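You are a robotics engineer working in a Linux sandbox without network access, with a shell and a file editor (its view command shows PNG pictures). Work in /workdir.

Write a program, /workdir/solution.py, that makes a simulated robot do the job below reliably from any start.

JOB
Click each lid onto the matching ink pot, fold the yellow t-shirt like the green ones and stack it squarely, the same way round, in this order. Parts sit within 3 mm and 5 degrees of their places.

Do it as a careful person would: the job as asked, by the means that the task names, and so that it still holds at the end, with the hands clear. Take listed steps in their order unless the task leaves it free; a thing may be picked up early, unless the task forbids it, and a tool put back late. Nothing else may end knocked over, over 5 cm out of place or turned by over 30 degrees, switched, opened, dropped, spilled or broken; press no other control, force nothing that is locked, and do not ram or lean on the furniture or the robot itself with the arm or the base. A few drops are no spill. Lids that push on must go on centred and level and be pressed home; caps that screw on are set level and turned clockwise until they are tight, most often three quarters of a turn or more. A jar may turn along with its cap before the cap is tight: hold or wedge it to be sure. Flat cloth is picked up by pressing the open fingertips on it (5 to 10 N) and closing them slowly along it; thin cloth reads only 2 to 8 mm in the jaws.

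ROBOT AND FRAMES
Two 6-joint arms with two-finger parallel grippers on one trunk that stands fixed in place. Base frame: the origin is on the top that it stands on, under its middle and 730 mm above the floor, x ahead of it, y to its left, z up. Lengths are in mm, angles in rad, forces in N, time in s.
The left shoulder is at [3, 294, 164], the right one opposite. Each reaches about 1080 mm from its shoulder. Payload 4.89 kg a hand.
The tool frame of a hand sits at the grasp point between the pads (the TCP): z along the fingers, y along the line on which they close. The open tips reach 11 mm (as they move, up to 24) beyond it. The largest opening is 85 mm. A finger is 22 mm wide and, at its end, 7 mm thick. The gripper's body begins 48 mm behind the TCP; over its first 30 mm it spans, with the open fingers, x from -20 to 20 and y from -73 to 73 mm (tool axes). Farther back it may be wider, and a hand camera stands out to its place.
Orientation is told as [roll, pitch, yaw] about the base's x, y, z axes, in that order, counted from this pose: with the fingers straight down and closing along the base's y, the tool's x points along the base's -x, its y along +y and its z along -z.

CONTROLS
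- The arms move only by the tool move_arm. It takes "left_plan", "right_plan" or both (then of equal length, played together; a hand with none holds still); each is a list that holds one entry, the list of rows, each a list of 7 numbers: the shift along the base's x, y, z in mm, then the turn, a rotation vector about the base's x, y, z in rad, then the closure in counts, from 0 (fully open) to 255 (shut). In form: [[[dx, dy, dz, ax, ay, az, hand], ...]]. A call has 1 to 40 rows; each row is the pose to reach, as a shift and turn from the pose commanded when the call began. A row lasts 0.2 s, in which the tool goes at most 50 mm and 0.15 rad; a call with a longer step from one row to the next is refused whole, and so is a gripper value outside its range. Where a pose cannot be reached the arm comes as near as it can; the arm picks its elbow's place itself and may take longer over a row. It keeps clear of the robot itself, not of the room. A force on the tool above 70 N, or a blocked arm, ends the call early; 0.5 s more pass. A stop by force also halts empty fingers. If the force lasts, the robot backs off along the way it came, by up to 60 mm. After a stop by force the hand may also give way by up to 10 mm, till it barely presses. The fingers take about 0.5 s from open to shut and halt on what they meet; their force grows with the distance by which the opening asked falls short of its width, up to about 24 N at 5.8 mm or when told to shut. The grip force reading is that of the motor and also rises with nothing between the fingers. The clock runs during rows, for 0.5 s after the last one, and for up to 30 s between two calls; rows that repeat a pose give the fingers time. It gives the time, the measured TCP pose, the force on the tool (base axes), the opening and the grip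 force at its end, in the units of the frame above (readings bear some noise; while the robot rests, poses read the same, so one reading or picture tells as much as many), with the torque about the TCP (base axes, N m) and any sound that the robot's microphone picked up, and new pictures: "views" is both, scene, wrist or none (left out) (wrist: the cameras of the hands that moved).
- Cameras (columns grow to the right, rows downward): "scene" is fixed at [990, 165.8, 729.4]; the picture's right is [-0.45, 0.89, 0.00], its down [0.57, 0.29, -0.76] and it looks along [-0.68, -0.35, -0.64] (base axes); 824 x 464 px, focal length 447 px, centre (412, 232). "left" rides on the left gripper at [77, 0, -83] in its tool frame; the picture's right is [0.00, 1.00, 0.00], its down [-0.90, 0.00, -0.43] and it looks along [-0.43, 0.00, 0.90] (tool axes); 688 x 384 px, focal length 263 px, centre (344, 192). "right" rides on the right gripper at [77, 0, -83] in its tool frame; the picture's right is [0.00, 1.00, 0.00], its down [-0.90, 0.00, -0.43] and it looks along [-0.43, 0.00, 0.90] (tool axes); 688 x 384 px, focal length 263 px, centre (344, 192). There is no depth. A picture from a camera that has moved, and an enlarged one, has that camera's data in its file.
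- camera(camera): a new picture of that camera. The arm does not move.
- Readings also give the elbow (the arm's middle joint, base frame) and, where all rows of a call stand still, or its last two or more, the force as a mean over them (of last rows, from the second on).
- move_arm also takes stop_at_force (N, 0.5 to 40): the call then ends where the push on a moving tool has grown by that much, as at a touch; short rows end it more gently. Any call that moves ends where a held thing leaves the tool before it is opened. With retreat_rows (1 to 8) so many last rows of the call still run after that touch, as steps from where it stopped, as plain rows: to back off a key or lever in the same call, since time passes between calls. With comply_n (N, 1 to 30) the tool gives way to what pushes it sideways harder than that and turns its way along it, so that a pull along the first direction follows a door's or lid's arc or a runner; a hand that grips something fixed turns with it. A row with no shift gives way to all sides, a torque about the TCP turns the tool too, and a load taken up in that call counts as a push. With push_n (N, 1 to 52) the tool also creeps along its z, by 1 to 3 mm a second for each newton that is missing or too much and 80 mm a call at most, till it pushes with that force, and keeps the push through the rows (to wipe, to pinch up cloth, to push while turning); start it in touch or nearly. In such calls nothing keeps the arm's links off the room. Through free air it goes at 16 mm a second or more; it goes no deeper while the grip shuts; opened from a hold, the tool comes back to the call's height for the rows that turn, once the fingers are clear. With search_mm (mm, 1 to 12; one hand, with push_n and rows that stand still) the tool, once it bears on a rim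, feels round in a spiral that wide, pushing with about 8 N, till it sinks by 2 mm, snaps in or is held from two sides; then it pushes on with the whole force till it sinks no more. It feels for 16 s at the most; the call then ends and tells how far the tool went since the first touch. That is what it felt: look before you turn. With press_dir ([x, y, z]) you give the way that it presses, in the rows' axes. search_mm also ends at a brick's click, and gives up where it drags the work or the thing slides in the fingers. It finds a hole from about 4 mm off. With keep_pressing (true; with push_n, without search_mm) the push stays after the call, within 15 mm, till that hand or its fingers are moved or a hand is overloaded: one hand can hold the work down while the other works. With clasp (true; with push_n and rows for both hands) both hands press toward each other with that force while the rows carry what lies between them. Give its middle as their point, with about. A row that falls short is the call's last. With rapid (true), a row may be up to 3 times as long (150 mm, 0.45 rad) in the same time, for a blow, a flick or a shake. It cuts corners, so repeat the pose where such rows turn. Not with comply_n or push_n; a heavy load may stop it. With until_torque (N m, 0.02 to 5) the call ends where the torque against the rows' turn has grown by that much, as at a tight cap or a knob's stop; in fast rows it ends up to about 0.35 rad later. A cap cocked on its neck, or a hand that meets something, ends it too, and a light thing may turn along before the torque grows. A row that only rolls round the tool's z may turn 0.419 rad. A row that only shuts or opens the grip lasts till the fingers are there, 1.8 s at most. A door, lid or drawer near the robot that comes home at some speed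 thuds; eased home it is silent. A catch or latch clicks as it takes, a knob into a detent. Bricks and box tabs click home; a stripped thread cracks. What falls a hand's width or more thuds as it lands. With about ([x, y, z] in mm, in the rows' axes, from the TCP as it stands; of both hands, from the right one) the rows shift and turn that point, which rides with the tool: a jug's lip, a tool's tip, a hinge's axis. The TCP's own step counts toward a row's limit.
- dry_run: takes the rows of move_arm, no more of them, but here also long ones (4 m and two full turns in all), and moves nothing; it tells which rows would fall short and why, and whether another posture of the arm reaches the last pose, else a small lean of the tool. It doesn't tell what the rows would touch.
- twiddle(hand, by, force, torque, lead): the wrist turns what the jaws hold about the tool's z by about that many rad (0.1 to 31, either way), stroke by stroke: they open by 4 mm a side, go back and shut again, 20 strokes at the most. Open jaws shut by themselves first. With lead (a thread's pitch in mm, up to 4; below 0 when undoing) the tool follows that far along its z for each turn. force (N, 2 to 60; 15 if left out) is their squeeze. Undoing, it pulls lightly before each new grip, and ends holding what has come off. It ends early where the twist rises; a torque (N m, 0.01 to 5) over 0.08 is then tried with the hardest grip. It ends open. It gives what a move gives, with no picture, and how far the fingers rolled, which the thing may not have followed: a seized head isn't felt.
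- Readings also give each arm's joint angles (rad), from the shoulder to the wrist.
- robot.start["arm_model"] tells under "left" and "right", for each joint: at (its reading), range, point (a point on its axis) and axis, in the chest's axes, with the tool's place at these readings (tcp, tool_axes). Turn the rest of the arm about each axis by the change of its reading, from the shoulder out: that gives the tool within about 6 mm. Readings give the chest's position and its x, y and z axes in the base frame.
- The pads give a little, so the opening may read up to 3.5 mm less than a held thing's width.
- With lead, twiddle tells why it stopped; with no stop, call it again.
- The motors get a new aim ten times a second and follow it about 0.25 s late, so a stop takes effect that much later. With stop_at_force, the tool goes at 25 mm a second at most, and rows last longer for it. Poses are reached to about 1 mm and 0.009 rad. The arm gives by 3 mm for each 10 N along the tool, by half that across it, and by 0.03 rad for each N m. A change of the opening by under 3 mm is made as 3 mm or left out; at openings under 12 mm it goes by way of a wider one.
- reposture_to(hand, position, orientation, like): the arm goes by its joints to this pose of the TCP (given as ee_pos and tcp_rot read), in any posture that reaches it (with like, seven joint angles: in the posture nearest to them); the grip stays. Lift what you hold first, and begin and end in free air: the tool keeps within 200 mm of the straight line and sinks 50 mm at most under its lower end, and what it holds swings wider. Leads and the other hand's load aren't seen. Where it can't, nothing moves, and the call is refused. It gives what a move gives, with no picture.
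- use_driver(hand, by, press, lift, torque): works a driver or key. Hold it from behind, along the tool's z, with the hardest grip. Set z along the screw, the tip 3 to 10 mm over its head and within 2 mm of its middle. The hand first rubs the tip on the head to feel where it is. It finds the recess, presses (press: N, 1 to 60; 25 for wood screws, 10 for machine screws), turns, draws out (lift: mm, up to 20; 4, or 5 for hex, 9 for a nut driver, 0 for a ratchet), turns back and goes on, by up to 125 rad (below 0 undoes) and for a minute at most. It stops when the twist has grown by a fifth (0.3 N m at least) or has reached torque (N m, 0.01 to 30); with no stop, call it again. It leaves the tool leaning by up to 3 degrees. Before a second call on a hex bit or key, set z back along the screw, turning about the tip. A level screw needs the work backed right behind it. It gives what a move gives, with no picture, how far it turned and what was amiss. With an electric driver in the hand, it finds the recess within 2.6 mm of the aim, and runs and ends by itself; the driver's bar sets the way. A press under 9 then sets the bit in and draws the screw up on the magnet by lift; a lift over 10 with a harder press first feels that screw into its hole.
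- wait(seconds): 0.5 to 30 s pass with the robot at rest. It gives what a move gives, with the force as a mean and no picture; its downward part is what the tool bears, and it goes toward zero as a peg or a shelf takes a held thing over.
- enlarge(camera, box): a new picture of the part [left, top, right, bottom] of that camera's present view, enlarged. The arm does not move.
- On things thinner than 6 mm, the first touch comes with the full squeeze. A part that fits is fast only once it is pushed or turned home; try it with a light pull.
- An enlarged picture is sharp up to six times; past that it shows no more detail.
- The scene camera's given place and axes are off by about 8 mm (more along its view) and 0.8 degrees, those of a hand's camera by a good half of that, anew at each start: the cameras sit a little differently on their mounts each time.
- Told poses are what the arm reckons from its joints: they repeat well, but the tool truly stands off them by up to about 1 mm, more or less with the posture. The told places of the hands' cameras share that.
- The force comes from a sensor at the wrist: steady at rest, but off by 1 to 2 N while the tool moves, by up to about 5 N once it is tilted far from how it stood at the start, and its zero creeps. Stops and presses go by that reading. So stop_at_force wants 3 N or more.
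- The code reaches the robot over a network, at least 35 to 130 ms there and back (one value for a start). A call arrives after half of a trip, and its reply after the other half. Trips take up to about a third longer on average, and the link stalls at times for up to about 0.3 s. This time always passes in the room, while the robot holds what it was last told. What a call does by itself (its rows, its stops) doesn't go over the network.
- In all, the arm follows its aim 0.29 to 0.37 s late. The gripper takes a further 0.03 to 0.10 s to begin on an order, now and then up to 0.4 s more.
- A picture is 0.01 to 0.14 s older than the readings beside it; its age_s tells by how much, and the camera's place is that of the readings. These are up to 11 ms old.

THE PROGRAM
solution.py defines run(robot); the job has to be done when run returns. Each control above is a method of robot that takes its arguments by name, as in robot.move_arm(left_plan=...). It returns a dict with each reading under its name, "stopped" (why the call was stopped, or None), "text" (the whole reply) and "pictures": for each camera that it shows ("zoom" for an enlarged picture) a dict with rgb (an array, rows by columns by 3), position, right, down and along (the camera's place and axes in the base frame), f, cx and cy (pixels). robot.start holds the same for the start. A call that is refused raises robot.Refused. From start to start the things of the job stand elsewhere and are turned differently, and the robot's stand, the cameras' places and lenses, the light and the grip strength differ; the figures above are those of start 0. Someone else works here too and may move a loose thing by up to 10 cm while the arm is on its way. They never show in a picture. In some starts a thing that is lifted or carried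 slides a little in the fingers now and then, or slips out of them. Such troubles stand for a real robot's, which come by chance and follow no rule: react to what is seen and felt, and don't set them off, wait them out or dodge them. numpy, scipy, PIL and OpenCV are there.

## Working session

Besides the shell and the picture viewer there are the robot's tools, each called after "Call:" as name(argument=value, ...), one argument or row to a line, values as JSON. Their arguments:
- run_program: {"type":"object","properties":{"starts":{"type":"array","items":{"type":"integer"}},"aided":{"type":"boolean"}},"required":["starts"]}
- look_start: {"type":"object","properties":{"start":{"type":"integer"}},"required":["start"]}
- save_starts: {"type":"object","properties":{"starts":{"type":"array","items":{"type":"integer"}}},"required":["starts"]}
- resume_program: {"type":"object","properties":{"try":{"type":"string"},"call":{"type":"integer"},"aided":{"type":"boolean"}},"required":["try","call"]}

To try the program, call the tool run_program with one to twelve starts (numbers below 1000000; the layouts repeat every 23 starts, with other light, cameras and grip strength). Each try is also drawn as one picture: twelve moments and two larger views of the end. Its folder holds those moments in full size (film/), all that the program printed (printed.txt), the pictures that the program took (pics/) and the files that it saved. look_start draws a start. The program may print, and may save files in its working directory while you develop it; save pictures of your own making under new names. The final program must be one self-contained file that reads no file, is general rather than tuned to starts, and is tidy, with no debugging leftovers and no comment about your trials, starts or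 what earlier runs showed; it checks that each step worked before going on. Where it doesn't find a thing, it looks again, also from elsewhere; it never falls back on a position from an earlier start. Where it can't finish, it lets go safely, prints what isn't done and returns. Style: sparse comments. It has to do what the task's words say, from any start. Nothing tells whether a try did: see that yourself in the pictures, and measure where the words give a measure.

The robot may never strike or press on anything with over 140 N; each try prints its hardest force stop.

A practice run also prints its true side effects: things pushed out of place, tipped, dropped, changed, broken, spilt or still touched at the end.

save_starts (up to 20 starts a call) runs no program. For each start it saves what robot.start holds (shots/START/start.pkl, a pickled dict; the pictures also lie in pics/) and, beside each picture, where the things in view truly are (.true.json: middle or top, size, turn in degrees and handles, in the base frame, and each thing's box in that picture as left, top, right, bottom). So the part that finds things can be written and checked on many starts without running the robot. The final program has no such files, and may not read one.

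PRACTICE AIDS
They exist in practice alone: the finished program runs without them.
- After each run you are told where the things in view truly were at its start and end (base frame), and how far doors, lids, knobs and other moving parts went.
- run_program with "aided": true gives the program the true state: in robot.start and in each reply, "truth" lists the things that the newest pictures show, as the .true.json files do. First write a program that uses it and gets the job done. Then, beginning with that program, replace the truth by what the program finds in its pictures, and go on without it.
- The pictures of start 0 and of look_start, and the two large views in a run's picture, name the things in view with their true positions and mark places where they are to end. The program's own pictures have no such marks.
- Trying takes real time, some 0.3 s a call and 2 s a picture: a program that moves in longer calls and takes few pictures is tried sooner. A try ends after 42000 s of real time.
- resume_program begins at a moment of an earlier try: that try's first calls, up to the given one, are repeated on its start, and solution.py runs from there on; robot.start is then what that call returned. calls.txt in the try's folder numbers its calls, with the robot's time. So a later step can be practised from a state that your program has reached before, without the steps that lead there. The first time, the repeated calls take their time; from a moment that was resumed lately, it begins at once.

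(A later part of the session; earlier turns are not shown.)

```bash
cd /workdir && mkdir -p old && cp src/kin.py src/body.py src/core.py src/vis.py lib.py old/ && cat > src/a_geo.py <<'EOF'
import cv2
import numpy as np
from scipy import ndimage
from scipy.optimize import least_squares
from scipy.spatial.transform import Rotation

HANDS = ("left", "right")
OTHER = {"left": "right", "right": "left"}
Z = np.array([0.0, 0.0, 1.0])
DOWN = np.diag([-1.0, 1.0, -1.0])
CAM_AT = np.array([77.0, 0.0, -83.0])
CAM_TILT = 0.4435


class Unfinished(Exception):
    pass


# ---------------------------------------------------------------- geometry

def norm(v):
    return np.linalg.norm(v, axis=-1)


def dot(a, b):
    return (a * b).sum(-1)


def unit(v):
    v = np.asarray(v, float)
    return v / np.maximum(norm(v), 1e-9)[..., None]


def wrap(a, period=2 * np.pi):
    return (a + period / 2) % period - period / 2


def at(p, z):
    return np.array([p[0], p[1], z], float)


def heading(v):
    return float(np.arctan2(v[1], v[0]))


def level(angle):
    return np.array([np.cos(angle), np.sin(angle), 0.0])


def turn(v):
    return Rotation.from_rotvec(v).as_matrix()


def rotvec(m):
    return Rotation.from_matrix(m).as_rotvec()


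def tool(yaw=0.0, pitch=0.0, roll=0.0):
    return Rotation.from_euler("xyz", [roll, pitch, yaw]).as_matrix() @ DOWN


def lean(r, toward, angle):
    """The tool tipped so that its fingers point more toward a level direction."""
    return turn(unit(np.cross(at(toward, 0), Z)) * angle) @ r


def tip_to(normal):
    """The smallest rotation that takes the vertical to a direction."""
    return turn(unit(np.cross(Z, normal)) * np.arccos(np.clip(normal[2], -1, 1)))


def counts(width):
    return float(np.clip(255 * (1 - width / 85.0), 0, 255))


def project(pic, points):
    d = np.asarray(points, float) - pic["position"]
    z = np.maximum(d @ pic["along"], 1e-6)
    return np.stack([pic["cx"] + pic["f"] * (d @ pic["right"]) / z,
                     pic["cy"] + pic["f"] * (d @ pic["down"]) / z], -1)


def on_plane(pic, pixels, z):
    p = np.asarray(pixels, float)
    d = (pic["along"] + (p[..., :1] - pic["cx"]) / pic["f"] * pic["right"]
         + (p[..., 1:] - pic["cy"]) / pic["f"] * pic["down"])
    return pic["position"] + d * (z - pic["position"][2]) / np.minimum(d[..., 2:], -1e-6)


# ---------------------------------------------------------------- the arms' shape

UPPER, FORE, OFFSET, WRIST, FLANGE = 425.0, 392.2, 134.0, 100.0, 242.0
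BASES = {"left": np.array([60.0, 420.0, 164.0]), "right": np.array([60.0, -420.0, 164.0])}
SIDE = {"left": -1.0, "right": 1.0}
LIMITS = np.array([[-2.92, -1.6, 0.2, -1.1, 0.3, -2.98], [2.92, 1.9, 2.8, 4.7, 2.85, 2.98]])
# base, shoulder, upper arm, elbow, forearm, three wrist links, knuckles, camera, fingers
RADII = np.array([66.0, 62, 52, 58, 42, 44, 42, 46, 34, 24, 18])
MAST = (np.array([[0, 0, 0], [0, 0, 0], [-60, 0, 75]], float), np.array([[0, 0, 1200], [0, 0, 45], [35, 0, 75]], float),
        np.array([18.0, 42, 32]))
MAST_ROOM = np.array([15.0, 15, 30, 18, 18, 15, 15, 15, 15, 15])[:, None]


def joints(hand, p, r):
    """Joint angles for tool poses; NaN where a pose is out of reach."""
    side, z = SIDE[hand], r[..., 2]
    w = p - FLANGE * z - BASES[hand]
    with np.errstate(invalid="ignore"):
        base = wrap(np.arctan2(w[..., 1], w[..., 0]) - side * np.arcsin(OFFSET / norm(w[..., :2])))
        out = np.stack([np.cos(base), np.sin(base), 0 * base], -1)
        across = np.cross(Z, out)
        link = unit(np.cross(z, across))
        u, v = dot(w - WRIST * link, out), w[..., 2] - WRIST * link[..., 2]
        elbow = np.arccos((u * u + v * v - UPPER ** 2 - FORE ** 2) / (2 * UPPER * FORE))
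        shoulder = np.arctan2(u, v) - np.arctan2(FORE * np.sin(elbow), UPPER + FORE * np.cos(elbow))
        bend = 1.8 + wrap(shoulder + elbow - np.arctan2(dot(link, out), link[..., 2]) + np.pi / 2 - 1.8)
        swing = np.arccos(np.clip(side * dot(z, across), -1, 1))
    roll = np.arctan2(dot(link, r[..., 1]), -dot(link, r[..., 0]))
    return np.stack([side * base, shoulder, elbow, bend, swing, side * roll], -1)


def limbs(hand, q):
    """For rows of joint angles: the TCP, the tool axes and the arm as capsules (ends, ends, radii)."""
    side = SIDE[hand]
    base, shoulder, elbow, bend, swing, roll = np.atleast_2d(q).T[..., None]
    out = np.concatenate([np.cos(base), side * np.sin(base), 0 * base], -1)
    n = side * np.cross(Z, out)

    def aim(angle):
        return np.sin(angle) * out + np.cos(angle) * Z

    foot = BASES[hand] + 0 * out
    knee = foot + UPPER * aim(shoulder)
    wrist = knee + FORE * aim(shoulder + elbow)
    link = aim(shoulder + elbow - bend + np.pi / 2)
    z = np.cos(swing) * n + np.sin(swing) * side * np.cross(n, link)
    x = -np.cos(roll) * link - side * np.sin(roll) * np.cross(z, link)
    y = np.cross(z, x)
    centre = wrist + OFFSET * n + WRIST * link
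    p = centre + FLANGE * z
    ends = [(foot - 150 * Z, foot + 15 * Z), (foot + 40 * n, foot + 160 * n), (foot + 138 * n, knee + 138 * n),
            (knee + 20 * n, knee + 150 * n), (knee + 7 * n, wrist + 7 * n), (wrist - 10 * n, wrist + 130 * n),
            (wrist + OFFSET * n - 15 * link, centre), (centre - 20 * z, p - 110 * z),
            (p - 35 * y - 70 * z, p + 35 * y - 70 * z), (p - 50 * x - 100 * z, p + 80 * x - 100 * z),
            (p - 50 * z, p + 5 * z)]
    first, second = (np.stack(e, 1) for e in zip(*ends))
    return p, np.stack([x, y, z], -1), (first, second, RADII)


def part(capsules, which):
    return capsules[0][..., which, :], capsules[1][..., which, :], capsules[2][which]


def gaps(first, second):
    """Distances between the surfaces of every capsule of one set and every capsule of another."""
    a, b = (e[..., :, None, :] for e in first[:2])
    c, d = (e[..., None, :, :] for e in second[:2])
    u, v, w = b - a, d - c, a - c
    uu, vv, uv, uw, vw = dot(u, u), dot(v, v), dot(u, v), dot(u, w), dot(v, w)
    s = np.clip((uv * vw - vv * uw) / (uu * vv - uv ** 2 + 1e-6), 0, 1)
    t = np.clip((uv * s + vw) / vv, 0, 1)
    s = np.clip((uv * t - uw) / uu, 0, 1)
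    return norm(w + s[..., None] * u - t[..., None] * v) - first[2][:, None] - second[2]


def room(hand, q, other=None, floor=None):
    """Spare clearance of each row of joint angles, in mm; below zero the posture is not to be used."""
    q = np.atleast_2d(q)
    body = limbs(hand, q)[2]
    fixed = part(limbs(OTHER[hand], np.zeros(6))[2], [0])
    spare = [300 * np.minimum(q - LIMITS[0], LIMITS[1] - q),
             gaps(part(body, slice(7, None)), part(body, slice(0, 3))) - 50,
             gaps(part(body, [8, 9]), part(body, [4])) - [[42], [15]],
             gaps(part(body, slice(1, None)), MAST) - MAST_ROOM,
             gaps(part(body, slice(1, None)), fixed if other is None else limbs(OTHER[hand], other)[2]) - 24]
    lowest = np.minimum(body[0], body[1])[:, 3:, 2] - RADII[3:]
    spare.append(lowest[:, :-1] - 8 if floor is None else lowest - floor)
    return np.nan_to_num(np.min([s.reshape(len(q), -1).min(1) for s in spare], 0), nan=-999.0)
EOF
cat > tmp/t1.py <<'EOF'
exec(open('src/a_geo.py').read())
import pickle,time
np.set_printoptions(precision=2,suppress=True,linewidth=200)
rng=np.random.default_rng(0)
for h in HANDS:
    q=rng.uniform(LIMITS[0],LIMITS[1],(2000,6))
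    p,r,b=limbs(h,q); q2=joints(h,p,r)
    print(h,(np.abs(q-q2).max(1)<1e-6).mean())
print(joints('left',np.array([466.3,89,360.1]),tool(0)),joints('right',np.array([564.7,-468,285.9]),tool(0)))
D=pickle.load(open('runs/009_start4/dry.pkl','rb'))[0]
res=[]
for h,p,r,mid,t in D:
    sg=1 if h=='right' else -1
    o=joints(OTHER[h],np.array([150,sg*900,400.]),tool(sg*1.))
    m=room(h,joints(h,p,r),o)[0]
    if t.startswith('every') or '(row 2: the arm would meet' in t: res.append((m,t.startswith('every')))
res=np.array(res)
for lo,hi in((-999,-40),(-40,-20),(-20,-10),(-10,0),(0,10),(10,20),(20,999)):
    k=(res[:,0]>=lo)&(res[:,0]<hi); print(lo,hi,k.sum(),res[k,1].sum())
t=time.time(); room('left',q[:1000],q[0]); print(time.time()-t)
def park(h,a): return np.array([a,-0.3,1.5,1.2,np.pi/2,0])
L={5:([(25,129),(116,165),(162,207),(204,292),(282,303)],(185,65),11),15:([(-32,202),(27,272),(96,303),(212,312),(205,402)],(112,166),57),16:([(53,160),(111,244),(296,305),(209,375),(283,392)],(143,140),46),3:([(262,172)],(255,85),-2)}
for s,(lids,c,a) in L.items():
    pots=[at(c,0)+level(np.radians(a))*52*k for k in range(-2,3)]
    for kind,pts in(('lid',lids),('pot',pots)):
        for p in pts:
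            o=[]
            for h in HANDS:
                yaws=np.radians(np.arange(0,360,15)) if kind=='lid' else np.radians(a+np.array([0,180,20,200,-20,160]))
                best=[]
                for y in yaws:
                    q=joints(h,np.array([at(p,z) for z in((28,100) if kind=='lid' else (54,115))]),np.array([tool(y)]*2))
                    m=[room(h,q,park(OTHER[h],b)).min() for b in np.arange(-2.8,2.9,0.7)]
                    best.append(max(m))
                best=np.array(best); o.append('%s %4.0f n=%d/%d'%(h[0],best.max(),(best>0).sum(),len(best)))
            print(s,kind,np.array(p[:2]).round(),*o)
EOF
python3 tmp/t1.py
```

```text
left 0.7395
right 0.7425
[0.43 0.03 1.5  1.54 1.57 0.43] [-0.36  0.    1.72  1.73  1.57 -0.36]
-999 -40 184 12.0
-40 -20 61 18.0
-20 -10 38 27.0
-10 0 64 52.0
0 10 90 86.0
10 20 101 101.0
20 999 809 808.0
0.03685903549194336
5 lid [ 25 129] l   31 n=21/24 r  -59 n=0/24
5 lid [116 165] l   16 n=23/24 r   22 n=23/24
5 lid [162 207] l   -0 n=0/24 r   51 n=22/24
5 lid [204 292] l  -31 n=0/24 r   -1 n=0/24
5 lid [282 303] l    9 n=23/24 r   -1 n=0/24
5 pot [83. 45.] l   -8 n=0/6 r  -12 n=0/6
5 pot [134.  55.] l   33 n=6/6 r   22 n=6/6
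5 pot [185.  65.] l   75 n=6/6 r   57 n=6/6
5 pot [236.  75.] l   82 n=6/6 r   82 n=6/6
5 pot [287.  85.] l   82 n=6/6 r   82 n=6/6
15 lid [-32 202] l   -0 n=0/24 r    3 n=23/24
15 lid [ 27 272] l  -92 n=0/24 r    6 n=2/24
15 lid [ 96 303] l -999 n=0/24 r  -22 n=0/24
15 lid [212 312] l  -39 n=0/24 r  -12 n=0/24
15 lid [205 402] l -100 n=0/24 r  -55 n=0/24
15 pot [55. 79.] l   -4 n=0/6 r  -42 n=0/6
15 pot [ 84. 122.] l   45 n=6/6 r  -23 n=0/6
15 pot [112. 166.] l   28 n=6/6 r   20 n=5/6
15 pot [140. 210.] l    4 n=6/6 r   68 n=5/6
15 pot [169. 253.] l  -24 n=0/6 r   35 n=5/6
16 lid [ 53 160] l   15 n=23/24 r  -20 n=0/24
16 lid [111 244] l  -44 n=0/24 r   37 n=20/24
16 lid [296 305] l   17 n=23/24 r    1 n=23/24
16 lid [209 375] l  -85 n=0/24 r  -43 n=0/24
16 lid [283 392] l   -7 n=0/24 r  -27 n=0/24
16 pot [71. 65.] l   -3 n=0/6 r  -27 n=0/6
16 pot [107. 103.] l   42 n=6/6 r   -7 n=0/6
16 pot [143. 140.] l   49 n=6/6 r   30 n=5/6
16 pot [179. 177.] l   35 n=6/6 r   76 n=5/6
16 pot [215. 215.] l   27 n=6/6 r   50 n=5/6
3 lid [262 172] l   56 n=23/24 r   56 n=23/24
3 pot [151.  89.] l   57 n=6/6 r   28 n=6/6
3 pot [203.  87.] l   82 n=6/6 r   70 n=6/6
3 pot [255.  85.] l   82 n=6/6 r   82 n=6/6
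3 pot [307.  83.] l   82 n=6/6 r   82 n=6/6
3 pot [359.  81.] l   82 n=6/6 r   82 n=6/6
```

```bash
cd /workdir && cat > tmp/t2.py <<'EOF'
exec(open('src/a_geo.py').read())
import pickle,json,glob,collections
np.set_printoptions(precision=2,suppress=True,linewidth=200)
S=collections.defaultdict(list); tiles=[]
for s in list(range(26))+[46,47]:
    st=pickle.load(open('shots/%d/start.pkl'%s,'rb'))
    for cam in ('scene','left','right'):
        pic={k:np.array(v) if isinstance(v,list) else v for k,v in st['pictures'][cam].items()}
        t=json.load(open('shots/%d/pics/000_%s.true.json'%(s,cam)))
        t=t if isinstance(t,list) else t['things']
        hsv=cv2.cvtColor(pic['rgb'].astype(np.float32)/255,cv2.COLOR_RGB2HSV)
        for x in t:
            if 'lid' in x['name'] and 'box' in x:
                l,tp,r,b=x['box']
                if min(l,tp)<=0 or b>=hsv.shape[0]-1 or r-l<12: continue
                u,v=(l+r)//2,(tp+b)//2
                S[x['name']].append(np.median(hsv[v-2:v+3,u-2:u+3].reshape(-1,3),0))
            if 'strip' in x['name'] and 'box' in x and cam=='left':
                g=np.stack(np.meshgrid(np.arange(-200,200,2.),np.arange(-100,180,2.),indexing='ij'),-1)+x['centre'][:2]
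                uv=project(pic,np.concatenate([g,25+0*g[...,:1]],-1)).astype(np.float32)
                tiles.append(cv2.remap(pic['rgb'],uv[...,0],uv[...,1],1)[...,::-1])
for k,v in S.items():
    v=np.array(v); 
    if 'red' in k: v[:,0]=wrap(v[:,0],360)
    print(k,len(v)); print(np.percentile(v,[2,10,50,90,98],axis=0).T)
while len(tiles)%10: tiles.append(tiles[0]*0)
cv2.imwrite('tmp/m.png',np.vstack([np.hstack(tiles[i:i+10]) for i in range(0,len(tiles),10)]))
EOF
python3 tmp/t2.py
```

```text
green pot lid 54
[[112.32 114.19 124.46 132.89 136.91]
 [  0.2    0.34   0.43   0.49   0.5 ]
 [  0.3    0.38   0.49   0.67   0.75]]
blue pot lid 61
[[220.11 222.41 224.3  227.1  230.79]
 [  0.31   0.42   0.54   0.62   0.64]
 [  0.52   0.6    0.73   0.91   0.99]]
red pot lid 43
[[-1.49  1.73  3.39  4.95  5.72]
 [ 0.44  0.6   0.73  0.78  0.8 ]
 [ 0.63  0.68  0.78  0.97  1.  ]]
purple pot lid 58
[[265.36 267.19 275.69 284.14 286.98]
 [  0.36   0.41   0.48   0.57   0.58]
 [  0.52   0.57   0.66   0.77   0.91]]
black pot lid 55
[[ 12.24  19.25  32.73 212.57 240.  ]
 [  0.03   0.04   0.1    0.2    0.26]
 [  0.17   0.2    0.29   0.41   0.54]]
```

View /workdir/tmp/m.png

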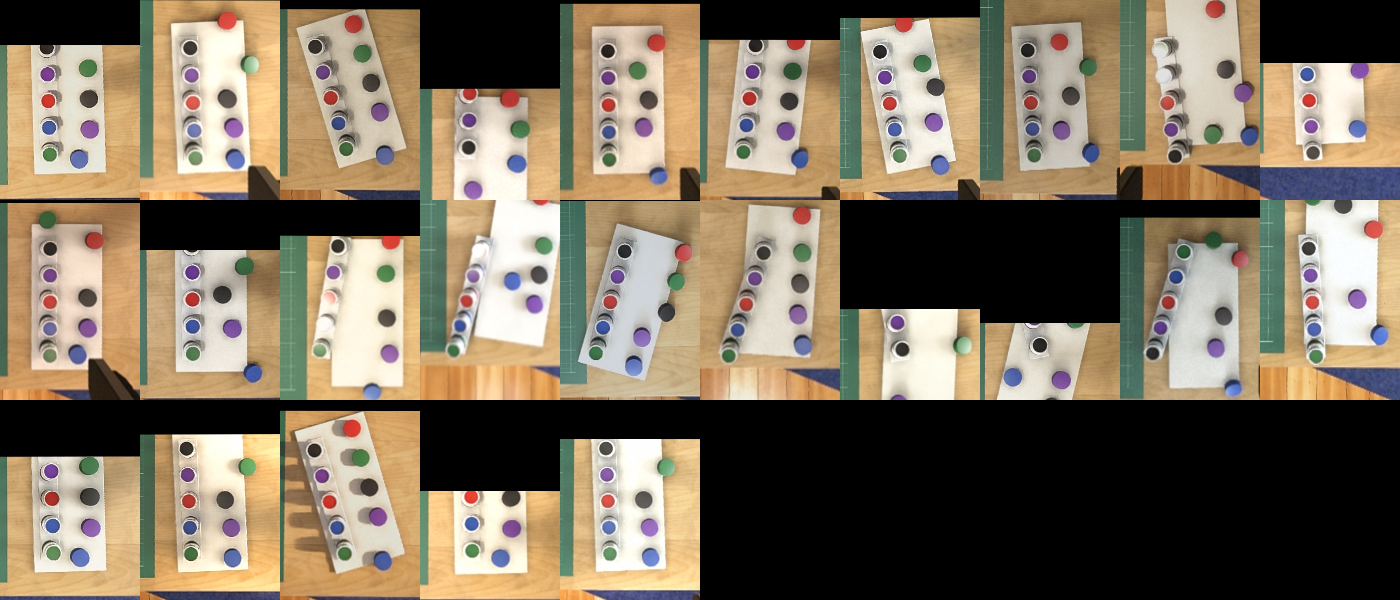

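```bash
cd /workdir && python3 - <<'EOF'
s=open('src/a_geo.py').read()
s=s.replace("""    lowest = np.minimum(body[0], body[1])[:, 3:, 2] - RADII[3:]
    spare.append(lowest[:, :-1] - 8 if floor is None else lowest - floor)
""","""    spare.append(lowest(body)[:, :-1] - 8 if floor is None else lowest(body) - floor)
    spare.append(UPPER * np.sin(q[:, 1]) + FORE * np.sin(q[:, 1] + q[:, 2])
                 + WRIST * np.cos(q[:, 1] + q[:, 2] - q[:, 3]) - 60)
""")
s=s.replace("""def room(hand""","""def lowest(body):
    return np.minimum(body[0], body[1])[:, 3:, 2] - RADII[3:]


def room(hand""")
s+='''

def parked(angle):
    return np.array([angle, -0.35, 1.2, 0.85, np.pi / 2, 0.0])


def between(first, second, step=45.0, spin=0.14):
    """Poses along the straight way from one pose to another, without the first."""
    (p0, r0), (p1, r1) = first, second
    w = rotvec(r1 @ r0.T)
    n = int(np.ceil(max(norm(p1 - p0) / step, norm(w) / spin, 1)))
    f = np.arange(1, n + 1)[:, None] / n
    return p0 + f * (p1 - p0), turn(f * w) @ r0


def free_way(hand, start, goal, other):
    """Poses that lead from start to goal clear of the robot and above the things on the table, or None."""
    q0, q1 = joints(hand, *start), joints(hand, *goal)
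    ends = np.array([q0, q1])
    floor = min(lowest(limbs(hand, ends)[2]).min() - 25, 130)
    need = min(room(hand, ends, other).min() - 3, 8)

    def clear(q):
        return np.abs(np.diff(q, axis=0)).max() < 0.2 and room(hand, q, other, floor).min() >= need

    def line(a, b):
        return np.linspace(a, b, int(np.abs(b - a).max() / 0.025) + 2)

    ways = [np.vstack([q0, joints(hand, *between(start, goal, 10.0, 0.03))]), line(q0, q1)]
    q = next((w for w in ways if clear(w)), None)
    rng = np.random.default_rng(0)
    for spread in np.linspace(0.1, 0.9, 12):
        if q is not None:
            break
        middle = (q0 + q1) / 2
        via = middle + (parked(0) - middle) * rng.random((150, 1)) * [0, 1, 1, 1, 1, 0] + rng.normal(0, spread, (150, 6))
        via = via[room(hand, via, other, floor) > need]
        via = via[np.argsort(norm(via - q0) + norm(via - q1))][:30]
        leave = [v for v in via if clear(line(q0, v))][:8]
        enter = [v for v in via if clear(line(v, q1))][:8]
        pairs = sorted(((a, b) for a in leave for b in enter),
                       key=lambda ab: norm(ab[0] - q0) + norm(ab[1] - ab[0]) + norm(q1 - ab[1]))
        q = next((np.vstack([line(q0, a), line(a, b), line(b, q1)]) for a, b in pairs if clear(line(a, b))), None)
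    if q is None:
        return None
    p, r, _ = limbs(hand, q)
    rows = [0]
    for i in range(2, len(q)):
        if norm(p[i] - p[rows[-1]]) > 47 or norm(rotvec(r[i] @ r[rows[-1]].T)) > 0.142:
            rows.append(i - 1)
    rows = rows[1:] + [len(q) - 1]
    return p[rows], r[rows]


# ---------------------------------------------------------------- moving and looking

class Arms:
    def __init__(self, robot):
        self.robot, self.last = robot, robot.start
        self.grip = {h: counts(self.width(h)) for h in HANDS}
        self.aim = {h: self.pose(h) for h in HANDS}
        self.mount = {h: np.zeros(6) for h in HANDS}
        self.short = False

    def pos(self, hand):
        return np.array(self.last[hand + "_ee_pos"], float)

    def rot(self, hand):
        return tool(*self.last[hand + "_tcp_rot"][::-1])

    def pose(self, hand):
        return self.pos(hand), self.rot(hand)

    def angles(self, hand):
        return np.delete(self.last[hand + "_joint angles"], 2)

    def width(self, hand):
        return self.last[hand + "_grip_width"]

    def force(self, hand):
        return np.array(self.last[hand + "_force"], float)

    def heard(self, sound):
        return any(line.startswith("heard") and sound in line for line in self.last["text"].splitlines())

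    def follow(self, paths, **options):
        """Plays one (position, axes, grip) a row for each hand named; true if all rows were played."""
        n = max(len(path) for path in paths.values())
        for first in range(0, n, 40):
            plans = {}
            for hand, path in paths.items():
                path = (list(path) + [path[-1]] * (n - len(path)))[first:first + 40]
                p0, r0 = self.aim[hand]
                plans[hand + "_plan"] = [[[*map(float, p - p0), *map(float, rotvec(r @ r0.T)), float(g)]
                                          for p, r, g in path]]
                *self.aim[hand], self.grip[hand] = path[-1]
            self.last = self.robot.move_arm(**plans, **options)
            self.short = "out of reach" in self.last["text"]
            ended = self.short or bool(self.last["stopped"])
            for hand in paths:
                p, r = self.pose(hand)
                force = self.force(hand)
                if ended or "push_n" in options or norm(p - self.aim[hand][0]) > 4 + 0.5 * norm(force):
                    self.aim[hand] = (p - 0.2 * force - 0.15 * (force @ r[:, 2]) * r[:, 2], r)
            if ended:
                return False
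        return True

    def route(self, goals, step=45.0, spin=0.14):
        """Rows for straight moves in step; goals maps a hand to a list of (position, axes, grip), None keeping one."""
        paths = {h: [] for h in goals}
        now = {h: (*self.aim[h], self.grip[h]) for h in goals}
        for k in range(max(len(way) for way in goals.values())):
            legs = {}
            for h, way in goals.items():
                goal = (*way[min(k, len(way) - 1)], None, None)
                legs[h] = [now[h][i] if goal[i] is None else goal[i] for i in range(3)]
            n = max(len(between(now[h][:2], legs[h][:2], step, spin)[0]) for h in goals)
            for h, (p, r, g) in legs.items():
                p0, r0, _ = now[h]
                w = rotvec(r @ r0.T)
                paths[h] += [(p0 + (p - p0) * i / n, turn(w * i / n) @ r0, g) for i in range(1, n + 1)]
                now[h] = (p, r, g)
        return paths

    def go(self, hand, *way, step=45.0, **options):
        return self.follow(self.route({hand: way}, step), **options)

    def travel(self, hand, p, r, grip=None):
        """Goes through free air, parking the other arm where it is in the way."""
        other = OTHER[hand]
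        for _ in range(3):
            way = None
            if room(hand, joints(hand, p, r), self.angles(other))[0] > -8:
                way = free_way(hand, self.aim[hand], (p, r), self.angles(other))
            if way is None:
                self.make_way(hand, joints(hand, p, r)[None])
                way = free_way(hand, self.aim[hand], (p, r), self.angles(other))
            if way is None:
                return False
            if self.follow({hand: [(*pose, self.grip[hand] if grip is None else grip) for pose in zip(*way)]}):
                return True
            if not self.short:
                return False
            self.go(hand, (self.pos(hand) + 50 * Z,))
        return False

    def make_way(self, hand, q):
        """Parks the other arm where it leaves most room for these postures."""
        other = OTHER[hand]
        now = self.angles(other)

        def merit(angle):
            return min(room(hand, q, parked(angle)).min(), 40) - 3 * abs(angle - now[0])

        for angle in sorted(PARKING, key=merit, reverse=True)[:3]:
            p, r, _ = limbs(other, parked(angle))
            way = free_way(other, self.aim[other], (p[0], r[0]), self.angles(hand))
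            if way is not None:
                return self.follow({other: [(*pose, self.grip[other]) for pose in zip(*way)]})
        return False

    def rate(self, hand, p, r, target=None):
        """Costs of choices, each a row of poses, with the other arm where it stands or parked.

        With a target, the hand's camera has to see it from the first pose."""
        q = joints(hand, p, np.broadcast_to(r, p.shape + (3,)))
        costs = np.full((1 + len(PARKING), len(q)), np.inf)
        fit = room(hand, q.reshape(-1, 6)).reshape(len(q), -1).min(1) > -6
        if not fit.any():
            return costs[0], costs[0]
        q = q[fit]
        if target is not None:
            tcp, axes, body = limbs(hand, q[:, 0])
            sight = ((tcp + axes @ CAM_AT)[:, None], (target + 40 * Z + 0 * tcp)[:, None], np.array([25.0]))
            own = np.minimum(gaps(sight, part(body, slice(0, 6))).min((1, 2)), gaps(sight, MAST).min((1, 2)))
        for k, other in enumerate([self.angles(OTHER[hand])] + [parked(a) for a in PARKING]):
            spare = room(hand, q.reshape(-1, 6), other).reshape(len(q), -1).min(1)
            if target is not None:
                spare = np.min([spare, own, gaps(sight, limbs(OTHER[hand], other)[2]).min((1, 2))], 0)
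            costs[k, fit] = np.where(spare > -6, (np.maximum(20 - spare, 0) / 12) ** 2, np.inf) + 0.4 * (k > 0)
        costs[:, fit] += 0.06 * np.abs(q[:, 0] - self.angles(hand)).sum(1)
        return costs.min(0), costs.argmin(0)

    def enter(self, hand, p, r, parking, grip=None):
        """Goes to a pose that rate() has approved, the other arm parked as it asked."""
        if parking:
            spot, axes, _ = limbs(OTHER[hand], parked(PARKING[parking - 1]))
            if not self.travel(OTHER[hand], spot[0], axes[0]):
                return False
        return self.travel(hand, p, r, grip)

    def view(self, target, distance, hands=HANDS, slant=0.0, side=0.0, spin=None):
        """Aims a hand's camera at a target, if it can from straight above or at a slant; gives the hand or None."""
        tips = [tip_to(Z * np.cos(slant) + level(side) * np.sin(slant))]
        tips += [tip_to(Z * np.cos(a) + level(b) * np.sin(a)) for a in (0.25, 0.5, 0.75) for b in np.arange(8) * np.pi / 4]
        yaws = np.arange(12) * np.pi / 6
        r = np.array([tip @ tool(yaw, CAM_TILT) for tip in tips for yaw in yaws])
        back = np.repeat([tip[:, 2] for tip in tips], len(yaws), 0)
        p = target + distance * back - r @ CAM_AT
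        wish = 4 * norm(back - back[0]) + (0 if spin is None else 0.7 * np.tile(np.abs(wrap(yaws - spin)), len(tips)))
        choices = []
        for rank, hand in enumerate(hands):
            cost, parking = self.rate(hand, p[:, None], r[:, None], target)
            cost = cost + wish + 0.5 * rank
            choices += [(cost[i], hand, i, parking[i]) for i in np.argsort(cost)[:3] if np.isfinite(cost[i])]
        for _, hand, i, parking in sorted(choices):
            if self.enter(hand, p[i], r[i], parking):
                return hand
        return None

    def picture(self, camera, box=None):
        """A new picture, with the camera's place corrected for how it sits on its mount."""
        if box is None:
            pic = self.robot.camera(camera=camera)["pictures"][camera]
        else:
            pic = self.robot.enlarge(camera=camera, box=[int(v) for v in box])["pictures"]["zoom"]
        pic = {key: np.asarray(pic[key]) for key in ("rgb", "position", "right", "down", "along", "f", "cx", "cy")}
        return remounted(pic, self.mount.get(camera, np.zeros(6)))


def remounted(pic, error):
    axes = np.stack([pic["right"], pic["down"], pic["along"]], 1)
    right, down, along = (axes @ turn(error[3:])).T
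    return {**pic, "position": pic["position"] + axes @ error[:3], "right": right, "down": down, "along": along}
'''
s=s.replace("MAST_ROOM =","PARKING = (-2.8, -2.1, -1.4, -0.7, 0.0, 0.7)\nMAST_ROOM =")
open('src/a_geo.py','w').write(s)
EOF
cat > src/dev.py <<'EOF'


import time, pickle, os
T0 = time.time()
LOG = open('log.txt', 'w')
def say(*a):
    print('[%.0f]' % (time.time() - T0), *a, file=LOG, flush=True)
def keep(name, pic, extra=None):
    pickle.dump((pic, extra), open(name + '.pkl', 'wb'))
def snap(name, pic):
    cv2.imwrite(name + '.png', pic['rgb'][..., ::-1])
def truth(reply, name):
    return [x for x in reply.get('truth') or [] if name in x['name']]
def start_no():
    return int(os.getcwd().split('start')[-1].split('_')[0])
def odd(r):
    return [l[:150] for l in r['text'].split('\n') if not any(k in l for k in ('_ee_pos', '_rot', '_force', '_torque', '_width', 'joint angles', 'elbow:', 'chest', 'time_s', 'mean force'))]
np.set_printoptions(precision=1, suppress=True, linewidth=200)
EOF
cat > src/l3.py <<'EOF'
def run(robot):
    A = Arms(robot)
    T = {}
    def note(r):
        for x in r.get('truth') or []: T[x['name']] = x
    note(robot.start)
    out = []
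    def shot(tag, hand, box=None):
        if hand is None: say(tag, 'NO VIEW'); return
        r = robot.camera(camera=hand) if box is None else robot.enlarge(camera=hand, box=box)
        note(r)
        out.append((tag, hand, r['pictures'][hand if box is None else 'zoom'], A.pose(hand)))
        say(tag, hand, A.last['time_s'], A.pos(hand), odd(A.last))
    shot('survey', A.view(np.array([430, 130, 20.]), 560, ('left',)))
    c = np.array(T['ink pot strip']['centre'])
    h = A.view(c, 330); shot('v0', h)
    for k, (side, spin) in enumerate(((0, 0), (2.1, 1.4), (-2.1, -1.4))):
        shot('v%d' % (k + 1), A.view(c, 290, (h,), 0.45, side, spin))
    for n in ('black', 'purple', 'red', 'blue', 'green'):
        if n + ' pot lid' in T:
            shot('lid ' + n, A.view(np.array(T[n + ' pot lid']['centre']), 180, (h, OTHER[h]), 0.44, np.pi, 0), [258, 144, 430, 240])
    d = level(np.radians(T['ink pot strip']['yaw'] - 90))
    for k in (-2, 0, 2):
        shot('pot %d' % k, A.view(c + 52 * k * d + 15 * Z, 180, (h, OTHER[h]), 0.44, np.pi, 0), [258, 144, 430, 240])
    keep('set', out, T)
EOF
cat src/a_geo.py src/dev.py src/l3.py > solution.py; cp src/a_geo.py lib.py; python3 - <<'EOF'
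import sys; sys.path.insert(0,'/workdir')
from lib import *
import pickle,time
class Fake:
    def __init__(s): s.start=pickle.load(open('/workdir/shots/15/start.pkl','rb')); s.last=dict(s.start); s.t=0
    def move_arm(s,**k):
        for h in HANDS:
            if h+'_plan' in k:
                rows=np.array(k[h+'_plan'][0]); d=np.diff(np.vstack([np.zeros(7),rows]),axis=0)
                assert norm(d[:,:3]).max()<50, norm(d[:,:3]).max()
                p=np.array(s.last[h+'_ee_pos'])+rows[-1,:3]; r=turn(rows[-1,3:6])@tool(*s.last[h+'_tcp_rot'][::-1])
                s.last[h+'_ee_pos']=p; s.last[h+'_tcp_rot']=Rotation.from_matrix(r@DOWN).as_euler('xyz'); s.last[h+'_joint angles']=np.insert(joints(h,p,r),2,0)
                s.t+=len(rows)*.2+.5
        return dict(s.last)
F=Fake(); A=Arms(F)
for p in [(430,130),(112,166),(-32,202),(27,272),(96,303),(212,312),(205,402),(55,79),(600,100)]:
    t=time.time(); h=A.view(at(p,10),180,HANDS,0.44,np.pi,0); print(p,h,round(F.t),round(time.time()-t,1))
EOF
```

```text
(430, 130) left 4 0.1
(112, 166) left 6 0.1
(-32, 202) left 8 0.1
(27, 272) left 11 0.1
(96, 303) left 13 0.1
(212, 312) right 23 0.1
(205, 402) right 25 0.0
(55, 79) left 37 0.7
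(600, 100) left 40 0.1
```

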